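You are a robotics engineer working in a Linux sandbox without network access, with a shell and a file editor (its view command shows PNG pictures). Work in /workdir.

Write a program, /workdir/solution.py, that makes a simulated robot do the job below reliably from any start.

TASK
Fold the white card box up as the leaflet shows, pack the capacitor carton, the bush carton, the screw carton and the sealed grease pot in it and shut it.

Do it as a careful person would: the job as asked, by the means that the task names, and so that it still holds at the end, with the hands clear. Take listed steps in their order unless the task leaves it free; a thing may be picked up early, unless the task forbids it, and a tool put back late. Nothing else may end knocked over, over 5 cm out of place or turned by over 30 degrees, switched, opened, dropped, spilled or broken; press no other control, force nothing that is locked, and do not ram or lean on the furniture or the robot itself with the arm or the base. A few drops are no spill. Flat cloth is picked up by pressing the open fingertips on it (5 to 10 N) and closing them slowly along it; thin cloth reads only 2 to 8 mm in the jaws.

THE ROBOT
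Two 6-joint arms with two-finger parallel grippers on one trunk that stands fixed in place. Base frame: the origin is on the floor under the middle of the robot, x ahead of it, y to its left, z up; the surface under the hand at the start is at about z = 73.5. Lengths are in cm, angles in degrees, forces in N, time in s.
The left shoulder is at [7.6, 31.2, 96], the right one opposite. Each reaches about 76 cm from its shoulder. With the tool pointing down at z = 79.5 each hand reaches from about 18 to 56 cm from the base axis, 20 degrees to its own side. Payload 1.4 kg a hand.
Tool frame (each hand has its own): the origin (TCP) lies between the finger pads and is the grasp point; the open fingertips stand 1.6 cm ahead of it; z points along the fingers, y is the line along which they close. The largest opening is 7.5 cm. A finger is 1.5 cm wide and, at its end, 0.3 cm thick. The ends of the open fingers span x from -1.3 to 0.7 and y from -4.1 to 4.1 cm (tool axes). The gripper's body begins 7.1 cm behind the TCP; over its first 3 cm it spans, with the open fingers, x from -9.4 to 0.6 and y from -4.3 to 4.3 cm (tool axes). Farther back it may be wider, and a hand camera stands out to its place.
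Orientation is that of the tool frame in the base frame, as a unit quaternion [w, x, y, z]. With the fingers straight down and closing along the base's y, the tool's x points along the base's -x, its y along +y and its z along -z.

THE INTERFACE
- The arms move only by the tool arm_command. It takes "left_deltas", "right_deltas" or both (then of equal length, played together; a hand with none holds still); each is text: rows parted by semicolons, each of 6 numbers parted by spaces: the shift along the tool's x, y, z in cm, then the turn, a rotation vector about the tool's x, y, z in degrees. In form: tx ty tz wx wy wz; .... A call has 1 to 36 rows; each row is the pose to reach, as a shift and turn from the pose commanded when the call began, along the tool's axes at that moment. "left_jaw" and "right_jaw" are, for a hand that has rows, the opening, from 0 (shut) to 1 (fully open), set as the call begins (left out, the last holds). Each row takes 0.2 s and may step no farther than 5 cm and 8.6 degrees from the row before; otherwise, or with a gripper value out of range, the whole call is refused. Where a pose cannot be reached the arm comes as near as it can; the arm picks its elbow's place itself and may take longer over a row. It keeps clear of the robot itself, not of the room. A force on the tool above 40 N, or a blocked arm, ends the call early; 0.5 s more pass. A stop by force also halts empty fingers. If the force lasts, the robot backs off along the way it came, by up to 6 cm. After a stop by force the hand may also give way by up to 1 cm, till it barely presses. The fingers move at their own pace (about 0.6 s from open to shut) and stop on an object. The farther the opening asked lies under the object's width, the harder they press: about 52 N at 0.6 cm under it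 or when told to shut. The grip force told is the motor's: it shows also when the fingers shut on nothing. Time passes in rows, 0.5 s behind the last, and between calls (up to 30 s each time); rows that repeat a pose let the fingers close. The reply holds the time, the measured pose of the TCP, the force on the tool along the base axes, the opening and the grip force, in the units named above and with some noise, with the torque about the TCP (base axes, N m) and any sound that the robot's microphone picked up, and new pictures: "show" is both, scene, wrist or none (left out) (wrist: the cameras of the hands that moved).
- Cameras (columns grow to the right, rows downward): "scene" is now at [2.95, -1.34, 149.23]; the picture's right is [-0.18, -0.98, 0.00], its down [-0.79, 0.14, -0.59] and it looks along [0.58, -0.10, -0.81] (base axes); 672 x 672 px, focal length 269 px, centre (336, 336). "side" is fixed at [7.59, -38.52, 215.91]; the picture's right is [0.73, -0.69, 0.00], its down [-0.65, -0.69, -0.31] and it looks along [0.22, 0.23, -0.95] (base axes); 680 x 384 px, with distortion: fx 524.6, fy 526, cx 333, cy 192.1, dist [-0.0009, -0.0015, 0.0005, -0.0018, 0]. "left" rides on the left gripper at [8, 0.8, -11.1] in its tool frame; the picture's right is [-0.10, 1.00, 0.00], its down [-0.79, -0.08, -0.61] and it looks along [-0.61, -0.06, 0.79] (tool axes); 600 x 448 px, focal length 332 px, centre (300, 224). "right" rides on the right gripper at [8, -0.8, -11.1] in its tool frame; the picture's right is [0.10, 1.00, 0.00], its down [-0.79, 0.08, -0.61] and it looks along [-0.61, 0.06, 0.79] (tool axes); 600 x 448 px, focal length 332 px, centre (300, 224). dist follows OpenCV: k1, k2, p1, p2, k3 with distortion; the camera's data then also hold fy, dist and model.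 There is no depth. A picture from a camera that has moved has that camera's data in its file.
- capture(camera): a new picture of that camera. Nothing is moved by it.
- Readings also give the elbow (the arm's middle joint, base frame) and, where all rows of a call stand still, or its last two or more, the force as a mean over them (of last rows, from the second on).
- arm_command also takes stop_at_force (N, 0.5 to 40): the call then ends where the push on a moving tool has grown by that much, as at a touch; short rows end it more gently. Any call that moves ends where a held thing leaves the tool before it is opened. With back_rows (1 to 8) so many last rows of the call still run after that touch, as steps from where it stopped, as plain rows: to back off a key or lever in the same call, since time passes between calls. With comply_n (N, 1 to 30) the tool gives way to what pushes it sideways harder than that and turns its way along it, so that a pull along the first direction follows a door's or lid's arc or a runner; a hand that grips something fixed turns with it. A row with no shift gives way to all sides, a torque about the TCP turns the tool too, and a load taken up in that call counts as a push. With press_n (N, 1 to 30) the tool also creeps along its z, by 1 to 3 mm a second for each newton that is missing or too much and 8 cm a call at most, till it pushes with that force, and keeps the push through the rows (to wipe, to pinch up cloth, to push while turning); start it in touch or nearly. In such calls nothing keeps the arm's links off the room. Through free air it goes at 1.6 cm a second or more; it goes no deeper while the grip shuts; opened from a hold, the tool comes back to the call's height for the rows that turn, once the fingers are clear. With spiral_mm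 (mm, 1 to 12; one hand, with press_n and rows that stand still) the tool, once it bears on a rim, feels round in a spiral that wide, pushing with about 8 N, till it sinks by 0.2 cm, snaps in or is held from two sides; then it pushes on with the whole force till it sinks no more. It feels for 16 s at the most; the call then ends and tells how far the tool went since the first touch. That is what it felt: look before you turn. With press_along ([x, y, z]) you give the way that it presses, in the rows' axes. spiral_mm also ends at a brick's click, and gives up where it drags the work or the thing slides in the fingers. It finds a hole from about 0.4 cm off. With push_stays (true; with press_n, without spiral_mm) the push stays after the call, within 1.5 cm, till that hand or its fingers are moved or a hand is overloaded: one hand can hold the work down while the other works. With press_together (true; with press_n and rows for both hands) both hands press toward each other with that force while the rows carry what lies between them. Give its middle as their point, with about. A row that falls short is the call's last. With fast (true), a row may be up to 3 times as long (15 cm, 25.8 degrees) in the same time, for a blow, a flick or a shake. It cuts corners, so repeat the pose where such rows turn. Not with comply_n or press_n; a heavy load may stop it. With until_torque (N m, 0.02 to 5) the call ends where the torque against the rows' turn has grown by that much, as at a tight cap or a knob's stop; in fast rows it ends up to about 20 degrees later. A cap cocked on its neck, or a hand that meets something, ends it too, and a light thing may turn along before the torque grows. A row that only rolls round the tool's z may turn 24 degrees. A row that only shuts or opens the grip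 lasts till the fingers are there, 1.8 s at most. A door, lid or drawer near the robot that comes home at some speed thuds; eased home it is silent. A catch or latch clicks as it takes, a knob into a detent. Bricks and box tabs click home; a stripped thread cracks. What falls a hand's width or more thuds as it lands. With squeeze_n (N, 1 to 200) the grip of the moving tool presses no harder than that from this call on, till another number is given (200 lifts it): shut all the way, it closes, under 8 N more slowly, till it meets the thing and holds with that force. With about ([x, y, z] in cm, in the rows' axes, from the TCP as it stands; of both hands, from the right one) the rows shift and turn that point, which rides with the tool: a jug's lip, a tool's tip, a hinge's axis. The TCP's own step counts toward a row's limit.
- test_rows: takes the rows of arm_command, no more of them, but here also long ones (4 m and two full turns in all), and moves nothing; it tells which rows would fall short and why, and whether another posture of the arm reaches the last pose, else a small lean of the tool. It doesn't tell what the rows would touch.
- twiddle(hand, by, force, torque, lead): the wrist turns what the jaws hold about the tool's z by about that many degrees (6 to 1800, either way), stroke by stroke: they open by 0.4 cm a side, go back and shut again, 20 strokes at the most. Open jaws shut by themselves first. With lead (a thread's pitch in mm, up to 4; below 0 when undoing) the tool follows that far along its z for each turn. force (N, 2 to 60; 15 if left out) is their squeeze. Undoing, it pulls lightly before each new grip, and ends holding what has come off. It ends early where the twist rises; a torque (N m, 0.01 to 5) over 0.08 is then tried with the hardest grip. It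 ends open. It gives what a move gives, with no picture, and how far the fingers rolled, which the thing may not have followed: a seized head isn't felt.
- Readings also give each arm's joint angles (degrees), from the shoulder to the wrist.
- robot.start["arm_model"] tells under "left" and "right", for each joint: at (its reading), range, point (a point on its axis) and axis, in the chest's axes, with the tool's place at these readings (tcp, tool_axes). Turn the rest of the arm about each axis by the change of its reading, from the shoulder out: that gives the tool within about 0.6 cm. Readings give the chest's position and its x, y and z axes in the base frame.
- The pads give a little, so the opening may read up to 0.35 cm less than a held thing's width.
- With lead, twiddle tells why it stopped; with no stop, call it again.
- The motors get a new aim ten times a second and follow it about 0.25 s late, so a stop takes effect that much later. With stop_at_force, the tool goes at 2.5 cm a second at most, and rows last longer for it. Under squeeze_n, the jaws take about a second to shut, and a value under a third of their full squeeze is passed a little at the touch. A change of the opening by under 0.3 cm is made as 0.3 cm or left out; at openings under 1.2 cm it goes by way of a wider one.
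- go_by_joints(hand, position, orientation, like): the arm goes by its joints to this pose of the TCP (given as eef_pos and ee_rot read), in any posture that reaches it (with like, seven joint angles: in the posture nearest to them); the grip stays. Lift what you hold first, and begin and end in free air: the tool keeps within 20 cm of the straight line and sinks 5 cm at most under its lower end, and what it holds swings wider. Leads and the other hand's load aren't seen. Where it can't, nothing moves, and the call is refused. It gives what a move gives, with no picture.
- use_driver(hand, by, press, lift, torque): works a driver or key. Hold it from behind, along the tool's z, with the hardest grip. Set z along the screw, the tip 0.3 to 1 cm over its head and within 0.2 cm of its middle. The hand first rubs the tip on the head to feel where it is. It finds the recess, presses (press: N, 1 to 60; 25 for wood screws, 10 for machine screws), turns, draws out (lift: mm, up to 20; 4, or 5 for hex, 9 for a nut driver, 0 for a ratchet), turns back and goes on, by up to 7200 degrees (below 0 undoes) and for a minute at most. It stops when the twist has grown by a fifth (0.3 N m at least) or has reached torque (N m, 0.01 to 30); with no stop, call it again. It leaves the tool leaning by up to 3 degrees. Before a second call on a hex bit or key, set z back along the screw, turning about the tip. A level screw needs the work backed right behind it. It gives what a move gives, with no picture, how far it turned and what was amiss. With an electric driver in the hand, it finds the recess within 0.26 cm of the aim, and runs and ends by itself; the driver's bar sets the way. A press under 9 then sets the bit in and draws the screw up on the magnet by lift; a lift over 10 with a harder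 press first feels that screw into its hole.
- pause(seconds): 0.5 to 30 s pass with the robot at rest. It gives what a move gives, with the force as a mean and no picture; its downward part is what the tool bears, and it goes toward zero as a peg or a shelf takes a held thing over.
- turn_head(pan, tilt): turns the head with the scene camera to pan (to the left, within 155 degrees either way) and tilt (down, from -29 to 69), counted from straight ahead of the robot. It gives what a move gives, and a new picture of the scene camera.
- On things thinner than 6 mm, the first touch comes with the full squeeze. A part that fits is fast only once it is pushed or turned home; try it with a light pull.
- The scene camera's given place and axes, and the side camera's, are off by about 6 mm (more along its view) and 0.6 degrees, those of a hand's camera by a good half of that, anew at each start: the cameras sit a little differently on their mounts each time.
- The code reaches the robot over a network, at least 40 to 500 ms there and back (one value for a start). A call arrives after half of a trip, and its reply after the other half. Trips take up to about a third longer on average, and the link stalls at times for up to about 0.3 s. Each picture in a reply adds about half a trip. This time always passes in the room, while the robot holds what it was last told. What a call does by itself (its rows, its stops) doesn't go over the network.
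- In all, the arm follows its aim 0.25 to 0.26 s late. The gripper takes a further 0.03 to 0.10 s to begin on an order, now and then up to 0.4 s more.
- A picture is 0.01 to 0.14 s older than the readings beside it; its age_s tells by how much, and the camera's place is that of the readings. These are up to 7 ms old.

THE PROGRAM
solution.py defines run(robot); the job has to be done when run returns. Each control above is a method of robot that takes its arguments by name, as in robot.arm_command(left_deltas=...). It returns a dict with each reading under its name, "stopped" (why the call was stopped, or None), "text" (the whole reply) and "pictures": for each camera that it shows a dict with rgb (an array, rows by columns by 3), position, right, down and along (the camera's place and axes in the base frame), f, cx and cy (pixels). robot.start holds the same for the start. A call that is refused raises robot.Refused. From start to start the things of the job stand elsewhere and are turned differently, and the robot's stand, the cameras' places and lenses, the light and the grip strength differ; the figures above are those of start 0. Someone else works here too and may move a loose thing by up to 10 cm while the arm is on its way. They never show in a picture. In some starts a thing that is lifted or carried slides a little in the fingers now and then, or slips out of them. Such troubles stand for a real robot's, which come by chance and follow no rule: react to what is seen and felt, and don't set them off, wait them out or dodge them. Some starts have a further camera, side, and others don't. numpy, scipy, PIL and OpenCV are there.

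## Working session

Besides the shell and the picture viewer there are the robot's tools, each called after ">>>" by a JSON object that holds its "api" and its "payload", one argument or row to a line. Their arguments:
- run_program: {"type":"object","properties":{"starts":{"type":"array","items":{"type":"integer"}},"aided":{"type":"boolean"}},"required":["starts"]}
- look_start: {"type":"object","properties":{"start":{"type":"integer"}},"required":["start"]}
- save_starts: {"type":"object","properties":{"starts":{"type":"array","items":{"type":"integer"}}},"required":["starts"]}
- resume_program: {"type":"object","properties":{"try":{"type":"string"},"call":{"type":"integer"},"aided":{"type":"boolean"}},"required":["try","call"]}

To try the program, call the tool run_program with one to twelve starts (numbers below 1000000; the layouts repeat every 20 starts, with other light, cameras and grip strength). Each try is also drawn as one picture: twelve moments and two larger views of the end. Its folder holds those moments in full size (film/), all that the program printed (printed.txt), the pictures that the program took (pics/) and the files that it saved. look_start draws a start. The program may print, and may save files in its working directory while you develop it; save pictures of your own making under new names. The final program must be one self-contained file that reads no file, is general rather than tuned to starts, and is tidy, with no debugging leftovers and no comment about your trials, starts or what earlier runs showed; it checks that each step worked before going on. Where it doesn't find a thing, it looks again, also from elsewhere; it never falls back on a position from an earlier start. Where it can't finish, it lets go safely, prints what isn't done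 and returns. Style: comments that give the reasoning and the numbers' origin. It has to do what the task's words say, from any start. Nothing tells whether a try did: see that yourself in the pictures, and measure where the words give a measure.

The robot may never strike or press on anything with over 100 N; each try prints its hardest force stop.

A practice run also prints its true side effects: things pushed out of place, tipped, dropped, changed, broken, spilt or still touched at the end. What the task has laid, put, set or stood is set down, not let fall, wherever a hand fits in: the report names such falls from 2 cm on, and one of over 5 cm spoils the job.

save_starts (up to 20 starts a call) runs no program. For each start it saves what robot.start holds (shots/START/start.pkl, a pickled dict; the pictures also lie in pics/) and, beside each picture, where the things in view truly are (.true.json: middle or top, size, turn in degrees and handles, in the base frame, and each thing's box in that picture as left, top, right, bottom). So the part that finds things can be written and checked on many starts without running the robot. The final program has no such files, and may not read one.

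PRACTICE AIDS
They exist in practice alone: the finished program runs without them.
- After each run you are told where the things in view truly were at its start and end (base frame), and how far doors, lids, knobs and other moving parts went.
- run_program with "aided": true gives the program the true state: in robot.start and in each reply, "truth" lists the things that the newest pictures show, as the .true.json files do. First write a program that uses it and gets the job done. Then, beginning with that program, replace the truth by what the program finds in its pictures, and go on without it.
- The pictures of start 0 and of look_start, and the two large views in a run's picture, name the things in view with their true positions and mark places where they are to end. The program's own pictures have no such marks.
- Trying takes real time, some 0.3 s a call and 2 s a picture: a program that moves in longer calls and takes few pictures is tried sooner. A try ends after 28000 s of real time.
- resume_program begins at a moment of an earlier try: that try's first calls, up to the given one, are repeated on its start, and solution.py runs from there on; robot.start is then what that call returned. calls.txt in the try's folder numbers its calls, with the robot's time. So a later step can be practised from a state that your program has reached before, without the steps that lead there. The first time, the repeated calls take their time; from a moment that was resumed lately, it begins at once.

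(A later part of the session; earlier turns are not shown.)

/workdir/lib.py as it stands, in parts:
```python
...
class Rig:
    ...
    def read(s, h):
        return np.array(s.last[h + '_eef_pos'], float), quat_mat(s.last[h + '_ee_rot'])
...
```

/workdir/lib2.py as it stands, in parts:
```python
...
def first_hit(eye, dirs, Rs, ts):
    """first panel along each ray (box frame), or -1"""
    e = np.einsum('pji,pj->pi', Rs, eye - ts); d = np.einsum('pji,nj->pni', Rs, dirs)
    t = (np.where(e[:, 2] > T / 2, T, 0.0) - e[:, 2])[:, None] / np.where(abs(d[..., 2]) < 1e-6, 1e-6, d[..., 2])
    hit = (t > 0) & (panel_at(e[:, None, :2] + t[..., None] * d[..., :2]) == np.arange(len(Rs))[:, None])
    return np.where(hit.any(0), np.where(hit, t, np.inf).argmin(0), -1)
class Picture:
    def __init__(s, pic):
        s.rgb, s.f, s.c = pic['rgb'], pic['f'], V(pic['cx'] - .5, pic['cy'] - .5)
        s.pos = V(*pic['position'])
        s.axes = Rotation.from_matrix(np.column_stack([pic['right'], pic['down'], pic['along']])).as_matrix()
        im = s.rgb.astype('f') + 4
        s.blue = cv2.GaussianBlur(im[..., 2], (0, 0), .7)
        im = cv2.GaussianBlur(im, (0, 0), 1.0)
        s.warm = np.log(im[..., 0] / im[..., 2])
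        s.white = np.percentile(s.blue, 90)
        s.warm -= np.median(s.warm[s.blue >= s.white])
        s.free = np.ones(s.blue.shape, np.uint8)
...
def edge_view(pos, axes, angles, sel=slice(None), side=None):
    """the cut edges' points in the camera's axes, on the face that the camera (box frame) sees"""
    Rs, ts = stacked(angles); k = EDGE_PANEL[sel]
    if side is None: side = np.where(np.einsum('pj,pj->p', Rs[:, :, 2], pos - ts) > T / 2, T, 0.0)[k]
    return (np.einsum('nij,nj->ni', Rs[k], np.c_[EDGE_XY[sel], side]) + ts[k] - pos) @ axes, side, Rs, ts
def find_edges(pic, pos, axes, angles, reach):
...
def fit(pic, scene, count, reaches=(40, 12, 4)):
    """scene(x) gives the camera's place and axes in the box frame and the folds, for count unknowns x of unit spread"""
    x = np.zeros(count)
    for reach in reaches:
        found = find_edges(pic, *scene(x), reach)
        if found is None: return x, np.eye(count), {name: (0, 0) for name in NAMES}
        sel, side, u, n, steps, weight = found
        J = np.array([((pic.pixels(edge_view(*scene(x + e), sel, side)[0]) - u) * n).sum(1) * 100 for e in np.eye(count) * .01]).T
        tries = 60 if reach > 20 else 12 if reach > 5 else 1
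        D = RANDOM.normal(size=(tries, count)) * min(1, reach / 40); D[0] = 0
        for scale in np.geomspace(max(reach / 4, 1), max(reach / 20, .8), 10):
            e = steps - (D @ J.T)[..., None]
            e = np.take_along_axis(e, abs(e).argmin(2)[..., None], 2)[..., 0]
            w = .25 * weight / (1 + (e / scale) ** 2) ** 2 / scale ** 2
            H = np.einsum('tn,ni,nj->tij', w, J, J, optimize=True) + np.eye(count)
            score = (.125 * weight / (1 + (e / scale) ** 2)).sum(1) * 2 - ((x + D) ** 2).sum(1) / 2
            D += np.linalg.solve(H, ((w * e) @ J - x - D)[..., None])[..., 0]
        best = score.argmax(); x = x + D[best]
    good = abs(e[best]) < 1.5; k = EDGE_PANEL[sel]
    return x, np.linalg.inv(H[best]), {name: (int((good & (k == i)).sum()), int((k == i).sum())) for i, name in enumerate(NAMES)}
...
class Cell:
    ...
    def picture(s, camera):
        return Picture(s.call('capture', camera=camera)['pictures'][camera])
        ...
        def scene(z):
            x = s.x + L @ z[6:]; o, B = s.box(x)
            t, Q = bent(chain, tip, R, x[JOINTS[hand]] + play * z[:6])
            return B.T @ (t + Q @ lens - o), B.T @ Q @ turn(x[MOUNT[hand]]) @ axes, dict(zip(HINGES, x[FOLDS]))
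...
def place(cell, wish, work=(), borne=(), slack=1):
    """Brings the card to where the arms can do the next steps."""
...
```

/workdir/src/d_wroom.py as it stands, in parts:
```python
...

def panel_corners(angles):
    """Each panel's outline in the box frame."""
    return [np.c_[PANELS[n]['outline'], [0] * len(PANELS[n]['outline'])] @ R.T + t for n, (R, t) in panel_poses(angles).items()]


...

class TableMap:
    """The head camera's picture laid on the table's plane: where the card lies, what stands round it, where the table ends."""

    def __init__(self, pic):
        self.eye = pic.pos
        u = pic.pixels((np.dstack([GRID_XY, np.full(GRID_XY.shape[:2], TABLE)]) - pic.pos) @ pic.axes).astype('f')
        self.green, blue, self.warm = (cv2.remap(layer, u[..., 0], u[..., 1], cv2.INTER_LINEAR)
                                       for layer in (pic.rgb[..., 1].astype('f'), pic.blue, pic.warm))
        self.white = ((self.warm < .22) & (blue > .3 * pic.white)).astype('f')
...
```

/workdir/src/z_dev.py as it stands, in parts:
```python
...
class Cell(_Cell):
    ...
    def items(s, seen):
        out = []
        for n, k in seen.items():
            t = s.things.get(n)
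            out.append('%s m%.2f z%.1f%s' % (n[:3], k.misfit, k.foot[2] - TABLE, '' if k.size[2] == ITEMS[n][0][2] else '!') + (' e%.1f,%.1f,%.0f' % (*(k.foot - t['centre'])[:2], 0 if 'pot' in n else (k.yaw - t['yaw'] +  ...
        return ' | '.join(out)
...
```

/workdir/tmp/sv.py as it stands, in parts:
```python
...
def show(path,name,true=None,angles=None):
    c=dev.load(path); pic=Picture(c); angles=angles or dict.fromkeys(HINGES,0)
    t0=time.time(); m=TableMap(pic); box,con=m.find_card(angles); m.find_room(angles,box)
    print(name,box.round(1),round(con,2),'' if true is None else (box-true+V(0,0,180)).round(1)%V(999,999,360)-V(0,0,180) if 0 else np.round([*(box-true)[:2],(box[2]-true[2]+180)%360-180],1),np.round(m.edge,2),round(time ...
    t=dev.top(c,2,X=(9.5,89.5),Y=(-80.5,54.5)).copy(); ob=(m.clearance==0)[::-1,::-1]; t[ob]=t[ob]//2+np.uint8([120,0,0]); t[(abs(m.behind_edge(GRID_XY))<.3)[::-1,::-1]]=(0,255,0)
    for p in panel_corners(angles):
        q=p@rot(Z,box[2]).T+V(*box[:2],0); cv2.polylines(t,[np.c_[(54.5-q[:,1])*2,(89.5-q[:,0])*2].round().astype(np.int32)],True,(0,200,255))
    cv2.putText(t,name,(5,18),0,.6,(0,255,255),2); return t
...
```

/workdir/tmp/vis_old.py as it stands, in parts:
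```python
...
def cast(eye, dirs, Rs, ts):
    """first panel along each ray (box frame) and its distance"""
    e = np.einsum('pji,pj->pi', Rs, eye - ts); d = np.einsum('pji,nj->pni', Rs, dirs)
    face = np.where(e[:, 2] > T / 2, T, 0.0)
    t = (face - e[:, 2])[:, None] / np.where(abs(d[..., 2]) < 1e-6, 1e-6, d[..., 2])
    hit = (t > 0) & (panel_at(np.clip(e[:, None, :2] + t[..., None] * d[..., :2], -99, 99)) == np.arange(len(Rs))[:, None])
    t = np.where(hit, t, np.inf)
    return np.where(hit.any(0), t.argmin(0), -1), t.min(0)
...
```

```bash
cd /workdir && cp -r src tmp/src_084 && cat > src/a_head.py <<'E'
"""Folds a flat card mailer box, packs four things in it and shuts it, with two light arms.

The card is modelled as rigid panels on creases. Its pose, the angle of each crease and the errors of the two arms are
one estimate, which every picture of a hand's camera updates by the card's cut edges. All work is laid out in the box
frame: the origin is the middle of the box's floor on the table, Y points to the lid, and X to the side wall that is
nearer to the robot once the card has been brought into place. Lengths are in cm, angles in degrees, forces in N.
"""
import re

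import cv2
import numpy as np
from scipy.spatial.transform import Rotation

TABLE = 73.5                                                # height of the table's top
X, Y, Z = np.eye(3)


class Trouble(Exception):
    """A step did not have the effect that it should have."""


def V(*components):
    return np.array(components, float)


def unit(vector):
    return vector / np.linalg.norm(vector)


def cos(degrees):
    return np.cos(np.radians(degrees))


def sin(degrees):
    return np.sin(np.radians(degrees))


def wrap(degrees):
    return (degrees + 180) % 360 - 180


def turn(vector):
    """The matrix of a rotation vector in degrees."""
    return cv2.Rodrigues(np.radians(V(*vector)))[0]


def rot(axis, degrees):
    return turn(unit(axis) * degrees)


def turn_between(A, B):
    """The rotation vector in degrees, in A's axes, that takes A to B."""
    return np.degrees(Rotation.from_matrix(A.T @ B).as_rotvec())


def frame(z, x):
    """Axes with z as given and x as near to the given one as that allows."""
    z = unit(z)
    x = unit(x - z * (x @ z))
    return np.column_stack([x, np.cross(z, x), z])
E
cat > src/b_kin.py <<'E'


# ---------------------------------------------------------------------------------------------------------------------
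# The arms. Lengths and ranges are those of robot.start['arm_model'], the ranges cut by 2 degrees.
# ---------------------------------------------------------------------------------------------------------------------

HANDS = ('left', 'right')
SIDE = {'left': -1, 'right': 1}
ARM_BASE = {hand: V(6, -30 * SIDE[hand], 96) for hand in HANDS}
UPPER_ARM, FOREARM, WRIST_LINK = 26.4, 25.23, 7.4
LIMITS = np.array([[-148, 173], [-88, 118], [20, 175], [-88, 88], [2, 178], [-118, 118]], float)
STIFFNESS = V(300, 280, 250, 17, 17, 13)                    # N m per radian, from how far each joint gives under a push
OPEN = 7.5
TIP = V(.2, 0, 1.6)                                         # from the TCP to the point between the fingertips, in tool axes
WRIST = V(4.4, 0, 16.65) + TIP                              # from the fifth joint to that point
# Sections through a finger, from the tip up: tool z, the flaring edge's x, thickness. The straight edge is at x = 0.7.
FINGER = [(1.6, -.4, .3), (-1.0, -3.4, .7), (-4.8, -9.4, 2.0), (-7.5, -9.4, 2.2)]


def arm(hand, tip, R):
    """Joint angles, joint axes and a point on each axis for a pose of the fingertips. Joints 2 to 4 are parallel, so the
    arm lies in one upright plane. Beyond the reach, the elbow's angle runs out of its range in step with what is missing."""
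    side, base = SIDE[hand], ARM_BASE[hand]
    wrist, z = tip - R @ WRIST, R[:, 2]
    ahead = unit((wrist - base) * (1, 1, 0))
    across = np.cross(Z, ahead)
    link = unit(z - across * (z @ across))
    shoulder, fourth, fifth = base + 2 * ahead, wrist - WRIST_LINK * link, np.cross(across, link)
    out, up = (fourth - shoulder) @ ahead, (fourth - shoulder)[2]
    c = (out ** 2 + up ** 2 - UPPER_ARM ** 2 - FOREARM ** 2) / (2 * UPPER_ARM * FOREARM)
    bend = np.degrees(np.arccos(np.clip(c, -1, 1)))
    q1 = side * np.degrees(np.arctan2(ahead[1], ahead[0]))
    q2 = np.degrees(np.arctan2(out, up) - np.arctan2(FOREARM * sin(bend), UPPER_ARM + FOREARM * c))
    q3 = bend + 13.77 - 100 * max(c - 1, 0)                 # the forearm is cranked by 13.77 degrees
    q4 = wrap(np.degrees(np.arctan2(link @ ahead, link[2])) - q2 - q3)
    q5 = 90 - side * np.degrees(np.arcsin(np.clip(z @ across, -1, 1)))
    q6 = side * np.degrees(np.arctan2(np.cross(fifth, R[:, 0]) @ z, fifth @ R[:, 0]))
    elbow = shoulder + UPPER_ARM * (ahead * sin(q2) + Z * cos(q2))
    return (V(q1, q2, q3, q4, q5, q6), np.array([Z, across, across, across, fifth, z]),
            np.array([base, shoulder, elbow, fourth, wrist, wrist]))


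def bent(chain, tip, R, degrees):
    """The pose after each joint of the chain has turned by so many degrees."""
    for axis, point, angle in list(zip(chain[1], chain[2], degrees))[::-1]:
        Q = turn(axis * angle)
        tip, R = point + Q @ (tip - point), Q @ R
    return tip, R


def levers(chain, point):
    """How far a point on the hand moves per radian of each joint; also each joint's torque per newton at that point."""
    return np.cross(chain[1], point - chain[2])


def margin(hand, tip, R):
    """Degrees to the nearest joint limit. The wrist also has to stay 9 cm ahead of the robot's mount, which ends at x = 15."""
    angles, _, points = arm(hand, tip, R)
    return min((angles - LIMITS[:, 0]).min(), (LIMITS[:, 1] - angles).min(), (points[5, 0] - 24) * 4)


def rolled(hand, tip, z, roll):
    """Tool axes with z as given and the last joint at about roll."""
    R = frame(z, (ARM_BASE[hand] - tip) * (1, 1, 0))
    for _ in range(4):
        R = rot(z, (roll - arm(hand, tip, R)[0][5]) * SIDE[hand]) @ R
    return R


def eased(hand, tip, R):
    """The same axes, leant toward or away from the arm's base no more than it takes to bring them within reach."""
    across = np.cross(Z, (tip - ARM_BASE[hand]) * (1, 1, 0))
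    leant = (rot(across, lean) @ R for lean in sorted(range(-40, 41, 4), key=abs))
    return max(leant, key=lambda Q: min(margin(hand, tip, Q), 6))
E
cat > src/c_model.py <<'E'


# ---------------------------------------------------------------------------------------------------------------------
# The card. Its cutting pattern is that of the flat blank as the hand cameras measure it.
# ---------------------------------------------------------------------------------------------------------------------

T = .28                                                     # the card's thickness


def mirrored(half):
    return half + [(-x, y) for x, y in half[::-1]]


def build_panels():
    """Each panel's outline on the flat blank, the panel that it hangs on, and a point and the axis of its crease."""
    panels = {}

    def add(name, parent, pivot, axis, outline):
        points = np.array(outline, float)
        if cv2.contourArea(points.astype('f'), oriented=True) < 0:
            points = points[::-1]
        panels[name] = dict(parent=parent, pivot=V(*pivot, T / 2), axis=V(*axis, 0), outline=points)

    add('floor', None, (0, 0), (1, 0), mirrored([(9.15, -8.65), (9.15, 8.65)]))
    add('front', 'floor', (0, -8.65), (-1, 0), mirrored([(9.15, -13.97), (9.15, -8.65)]))
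    add('top', 'front', (0, -13.97), (-1, 0), mirrored([(8.8, -14.64), (8.8, -13.97)]))
    add('inner', 'top', (0, -14.64), (-1, 0),
        mirrored([(3.3, -19.83), (3.5, -20.13), (6.5, -20.13), (6.7, -19.83), (8.8, -19.83), (8.8, -14.64)]))
    add('back', 'floor', (0, 8.65), (1, 0), mirrored([(9.15, 8.65), (9.15, 13.9)]))
    add('lid', 'back', (0, 13.9), (1, 0), mirrored([(8.75, 13.9), (8.75, 30.35)]))
    add('flap', 'lid', (0, 30.35), (1, 0), mirrored([(8.25, 30.35), (7.1, 34.8)]))
    wall = np.array([(9.15, -8.33), (14.5, -8.33), (14.5, 8.33), (9.15, 8.33)])
    ear = np.array([(9.45, 8.33), (14.3, 8.33), (14.3, 12.35), (13.3, 14.35), (9.45, 14.35)])
    wing = np.array([(8.75, 14.6), (9.5, 14.6), (11.2, 16.0), (12.25, 17.6), (13.25, 19.4), (13.25, 27.9), (8.75, 29.7)])
    for x, side in ((1, 'near'), (-1, 'far')):
        add(side, 'floor', (9.15 * x, 0), (0, -x), wall * (x, 1))
        for y, end in ((-1, ' front'), (1, ' back')):
            add(side + end, side, (11.9 * x, 8.33 * y), (y, 0), ear * (x, y))
        add(side + ' wing', 'lid', (8.75 * x, 22), (0, -x), wing * (x, 1))
    return panels


PANELS = build_panels()
NAMES = list(PANELS)
HINGES = NAMES[1:]
SLOTS = [np.array([(a, -8.2), (a, -7.72), (b, -7.72), (b, -8.2)]) for a, b in ((-6.7, -3.3), (3.3, 6.7))]
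# The panels that are creased on the table: where the fingers work on the crease, the way the panel lies, and its length.
CREASES = {'far': (V(-9.15, 0, T), -X, 5.35), 'near': (V(9.15, 0, T), X, 5.35),
           'far wing': (V(-8.75, 23.5, T), -X, 4.5), 'near wing': (V(8.75, 23.5, T), X, 4.5),
           'flap': (V(0, 30.35, T), Y, 4.45), 'inner': (V(1.5, -14.4, T), -Y, 5.43)}


def panel_poses(angles):
    """Turn and shift from the flat blank to the box frame for each panel. The wall's top is too narrow to be seen by
    itself, so the angle given for the inner wall is that of both creases together."""
    angles = dict(angles, inner=angles['inner'] - angles['top'])
    poses = {'floor': (np.eye(3), np.zeros(3))}
    for name in HINGES:
        panel = PANELS[name]
        (R0, t0), R = poses[panel['parent']], rot(panel['axis'], angles[name])
        poses[name] = R0 @ R, t0 + R0 @ (panel['pivot'] - R @ panel['pivot'])
    return poses


def panel_corners(angles):
    """Each panel's outline in the box frame."""
    return [PANELS[name]['outline'] @ R[:, :2].T + t for name, (R, t) in panel_poses(angles).items()]


def card_points(angles):
    """The corners of all panels and the middles of their sides, in the box frame."""
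    outlines = panel_corners(angles)
    return np.vstack(outlines + [(corners + np.roll(corners, 1, 0)) / 2 for corners in outlines])


def draw_blank():
    """The flat blank at 1 mm a pixel, each pixel holding its panel's number or -1."""
    image = np.full((600, 320), -1, np.int16)
    for number, name in enumerate(NAMES):
        cv2.fillPoly(image, [np.round((PANELS[name]['outline'] + (16, 22)) * 160).astype(np.int32)], number, shift=4)
    return image


BLANK = draw_blank()


def panel_at(xy):
    ij = np.round((np.clip(xy, -99, 99) + (16, 22)) * 10).astype(int)
    return BLANK[np.clip(ij[..., 1], 0, 599), np.clip(ij[..., 0], 0, 319)]


def cut_edges():
    """Points every 3.5 mm along the cut edges: their panels, places and directions. Creases are too faint to be of use."""
    rows = []
    outlines = [(number, PANELS[name]['outline'], False) for number, name in enumerate(NAMES)] + [(0, s, True) for s in SLOTS]
    for number, outline, is_slot in outlines:
        for a, b in zip(outline, np.roll(outline, -1, 0)):
            along = unit(b - a)
            for point in a + np.arange(.25, np.linalg.norm(b - a) - .2, .35)[:, None] * along:
                if is_slot or panel_at(point + .16 * V(along[1], -along[0])) < 0:
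                    rows.append((number, *point, *along))
    rows = np.array(rows)
    return rows[:, 0].astype(int), rows[:, 1:3], rows[:, 3:5]


EDGE_PANEL, EDGE_XY, EDGE_DIR = cut_edges()
E
cat > src/d_vis.py <<'E'


# ---------------------------------------------------------------------------------------------------------------------
# Fitting the card to a picture
# ---------------------------------------------------------------------------------------------------------------------

RANDOM = np.random.default_rng(0)


class Picture:
    """White card and brown table differ most in the blue channel and in warmth, which is log(red / blue) counted from
    that of the brightest tenth of the picture. Warmth depends neither on shade nor on the camera's colour cast."""

    def __init__(self, pic):
        self.rgb, self.f, self.c = pic['rgb'], pic['f'], V(pic['cx'] - .5, pic['cy'] - .5)
        self.pos = V(*pic['position'])
        self.axes = Rotation.from_matrix(np.column_stack([pic['right'], pic['down'], pic['along']])).as_matrix()
        image = self.rgb.astype('f') + 4
        self.blue = cv2.GaussianBlur(image[..., 2], (0, 0), .7)
        self.white = np.percentile(self.blue, 90)
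        image = cv2.GaussianBlur(image, (0, 0), 1)
        self.warm = np.log(image[..., 0] / image[..., 2])
        self.warm -= np.median(self.warm[self.blue >= self.white])
        self.free = np.ones(self.blue.shape, np.uint8)

    def pixels(self, points):
        """Where points given in the camera's axes show."""
        return points[..., :2] / np.maximum(points[..., 2:], .5) * self.f + self.c

    def hide(self, corners):
        """Leaves out the part of the picture that a solid with these corners covers, with 9 pixels to spare."""
        hull = cv2.convexHull(np.round(self.pixels(corners)).astype(np.int32))
        cv2.fillPoly(self.free, [hull], 0)
        cv2.polylines(self.free, [hull], True, 0, 18)

    def is_free(self, pixels):
        columns, rows = np.moveaxis(pixels.reshape(len(pixels), -1, 2).astype('f'), -1, 0)
        return cv2.remap(self.free, columns, rows, cv2.INTER_NEAREST).reshape(pixels.shape[:-1]) > 0


def stacked(angles):
    return [np.array(part) for part in zip(*panel_poses(angles).values())]


def first_hit(eye, rays, Rs, ts):
    """The number of the first panel along each ray, or -1."""
    eyes, rays = np.einsum('pji,pj->pi', Rs, eye - ts), np.einsum('pji,nj->pni', Rs, rays)
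    face = np.where(eyes[:, 2] > T / 2, T, 0)
    depth = (face - eyes[:, 2])[:, None] / np.where(abs(rays[..., 2]) < 1e-6, 1e-6, rays[..., 2])
    hit = (depth > 0) & (panel_at(eyes[:, None, :2] + depth[..., None] * rays[..., :2]) == np.arange(len(Rs))[:, None])
    return np.where(hit.any(0), np.where(hit, depth, np.inf).argmin(0), -1)


def edge_points(eye, axes, angles, chosen, face):
    """The chosen edge points, at the given height in the card, in the axes of a camera that is given in the box frame."""
    Rs, ts = (part[EDGE_PANEL[chosen]] for part in stacked(angles))
    return (np.einsum('nij,nj->ni', Rs, np.c_[EDGE_XY[chosen], face]) + ts - eye) @ axes


def steps_along(pic, pixels, normals, reach):
    """For each pixel, the offsets along its normal of the three likeliest steps from card to ground, or 1e4 for none.
    A step is a drop by a tenth at least, from something white to something that is warmer or much darker."""
    offsets = np.arange(-reach - 4, reach + 8.1, .5)
    line = (pixels[:, None] + normals[:, None] * offsets[:, None]).astype('f')
    blue, warm = (cv2.remap(layer, line[..., 0], line[..., 1], cv2.INTER_LINEAR, borderValue=np.nan) for layer in (pic.blue, pic.warm))

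    def at(profile, shift):
        return profile[..., 8 + int(2 * shift):len(offsets) - 16 + int(2 * shift)]

    before, drop, after = (np.nan_to_num(at(blue, shift - 1) - at(blue, shift + 1)) for shift in (-.5, 0, .5))
    inside = at(blue, -3)
    is_step = ((drop >= before) & (drop > after) & (drop > .1 * inside) & (inside > .25 * pic.white) & (at(warm, -4) < .25)
               & ((at(warm, 2) - at(warm, -4) > .08) | (at(blue, 2) < .6 * inside)) & at(pic.is_free(line), 0))
    strength = drop / np.nan_to_num(inside, nan=1) / (1 + (at(offsets, 0) / reach) ** 2)
    peaks = at(offsets, 0) + .25 * (before - after) / np.minimum(before - 2 * drop + after, -1e-6)
    return np.take_along_axis(np.where(is_step, peaks, 1e4), np.argsort(np.where(is_step, -strength, 1), 1)[:, :3], 1)


def find_edges(pic, eye, axes, angles, reach):
    """The edge points that should show, with their faces, pixels, outward normals, steps found nearby, and weights.
    An edge shows against the table, or against other card where its own dark cut face is 2 pixels wide."""
    Rs, ts = stacked(angles)
    face = np.where(np.einsum('pj,pj->p', Rs[:, :, 2], eye - ts) > T / 2, T, 0)[EDGE_PANEL]
    points = edge_points(eye, axes, angles, slice(None), face)
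    pixels, zeros = pic.pixels(points), np.zeros(len(points))

    def image_of(shift):
        return pic.pixels(points + np.einsum('nij,nj->ni', Rs[EDGE_PANEL], shift) @ axes) - pixels

    def panel_beside(offset):
        return first_hit(eye, np.c_[(pixels + offset * normals - pic.c) / pic.f, zeros + 1] @ axes.T, Rs, ts)

    along = 7 * image_of(np.c_[.05 * EDGE_DIR, zeros])
    spacing = np.linalg.norm(along, axis=1) + 1e-9
    normals = along[:, ::-1] * (1, -1) / spacing[:, None]
    normals *= np.sign((image_of(np.c_[.05 * EDGE_DIR[:, ::-1] * (1, -1), zeros]) * normals).sum(1))[:, None]
    cut_face = (image_of(np.c_[zeros, zeros, T - 2 * face]) * normals).sum(1)
    shown = np.flatnonzero((points[:, 2] > 3) & pic.is_free(pixels + 3 * normals) & pic.is_free(pixels - 3 * normals)
                           & (panel_beside(-2.5) == EDGE_PANEL) & ((panel_beside(2) < 0) | (cut_face > 1.8)))
    if len(shown) == 0:
        return None
    pixels, normals = pixels[shown], normals[shown]
    return shown, face[shown], pixels, normals, steps_along(pic, pixels, normals, reach), np.minimum(spacing[shown] / 4, 1)


def fit_edges(pic, scene, count):
    """Robust least squares over count unknowns of unit spread, for which scene(z) gives camera and folds. The search
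    narrows from 40 pixels to 4, and the wide rounds set out from many places, since parallel edges are easily mixed up.
    Returns the unknowns, their covariance, and for each panel how many edge points were found and how many were due."""
    z = np.zeros(count)
    for reach, tries in ((40, 60), (12, 12), (4, 1)):
        found = find_edges(pic, *scene(z), reach)
        if found is None:
            return z, np.eye(count), dict.fromkeys(NAMES, (0, 0))
        shown, face, pixels, normals, steps, weights = found
        J = np.array([((pic.pixels(edge_points(*scene(z + dz), shown, face)) - pixels) * normals).sum(1) * 100
                      for dz in np.eye(count) * .01]).T
        moves = RANDOM.normal(size=(tries, count)) * reach / 40
        moves[0] = 0
        for scale in np.geomspace(reach / 4, max(reach / 20, .8), 10):
            errors = steps - (moves @ J.T)[..., None]
            errors = np.take_along_axis(errors, abs(errors).argmin(2)[..., None], 2)[..., 0]
            trust = 1 / (1 + (errors / scale) ** 2)
            w = weights / 4 * (trust / scale) ** 2          # neighbouring points err alike, so four count as one
            H = np.einsum('tn,ni,nj->tij', w, J, J, optimize=True) + np.eye(count)
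            score = (weights / 4 * trust).sum(1) - ((z + moves) ** 2).sum(1) / 2
            moves += np.linalg.solve(H, ((w * errors) @ J - z - moves)[..., None])[..., 0]
        best = score.argmax()
        z = z + moves[best]
    good, panels = abs(errors[best]) < 1.5, EDGE_PANEL[shown]
    return z, np.linalg.inv(H[best]), {name: (int(good[panels == k].sum()), int((panels == k).sum())) for k, name in enumerate(NAMES)}


def find_tip(pic, guess):
    """The topmost point of a dark finger that reaches from below into the white card round the guessed pixel, or None."""
    left, top = np.round(guess).astype(int) - 26
    patch = cv2.resize(pic.rgb[top:top + 52, left:left + 52, 0].astype('f'), None, fx=4, fy=4, interpolation=cv2.INTER_CUBIC)
    dark, light = np.percentile(patch[-24:], 8), np.percentile(patch, 80)
    mask = (patch < min(dark + .4 * (light - dark), 2 * dark + 10)).astype(np.uint8)
    _, labels, stats, _ = cv2.connectedComponentsWithStats(mask)
    fingers = [k for k, (_, y, _, height, area) in enumerate(stats) if k and y > 4 and y + height == len(patch) and area > 600]
    if light < dark + 30 or len(fingers) != 1:
        return None
    finger = labels == fingers[0]
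    row = np.argmax(finger.sum(1) >= 8)
    columns = np.flatnonzero(finger[row + 5])
    return V(left + (columns.mean() + .5) / 4 - .5, top + row / 4 - .5) if len(columns) <= 40 else None
E
python3 - <<'E'
import re
p='/workdir/src/d_wroom.py'; s=open(p).read()
a=s.index('def panel_corners'); b=s.index('class TableMap')
open(p,'w').write(s[:a]+s[b:])
E
cat replay.py; grep -n "Slipped" src/*
```

```text
"""replay.py <run prefix> [calls...]: redo the looks of a run offline"""
import sys, glob, os, pickle
src = open('/workdir/lib2.py').read() + open('/workdir/src/z_dev.py').read().replace("_log = open('log.txt', 'w')", "_log = sys.stdout")
exec(src)
D = glob.glob('/workdir/runs/' + sys.argv[1] + '*')[0]; os.makedirs('/workdir/tmp/rp', exist_ok=True); os.chdir('/workdir/tmp/rp')
for f in glob.glob('v*.jpg'): os.remove(f)
class Rb: pass
def cell_at(f):
    d = pickle.load(open(f, 'rb')); r = Rb(); r.start = d['last']; c = Cell(r)
    c.x, c.P, c.shift, c.true, c.tbox = d['x'], d['P'], d['shift'], d['true'], d['tbox']; c.n = int(f[-7:-4])
    d['pic']['rgb'] = cv2.imdecode(d['pic']['rgb'], 1)
    return c, d, Picture(d['pic'])
if __name__ == '__main__':
    for f in sorted(glob.glob(D + '/s[0-9]*.pkl')):
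        if len(sys.argv) > 2 and str(int(f[-7:-4])) not in sys.argv[2:]: continue
        c, d, pic = cell_at(f)
        ok = _Cell.look(c, d['hand'], d.get('fold'), d.get('guesses', ()), pic)
        print(c.n, d.get('fold'), ok, c.seen.get(d.get('fold')), c.state())
    sys.path.append('/workdir'); import dev
    dev.sheet(sorted(glob.glob('v*.jpg'))[:9], '/workdir/tmp/a.png', cols=3, scale=.7)
src/e_cell.py:124:            raise Slipped('the %s hand has lost what it held' % hand)
```

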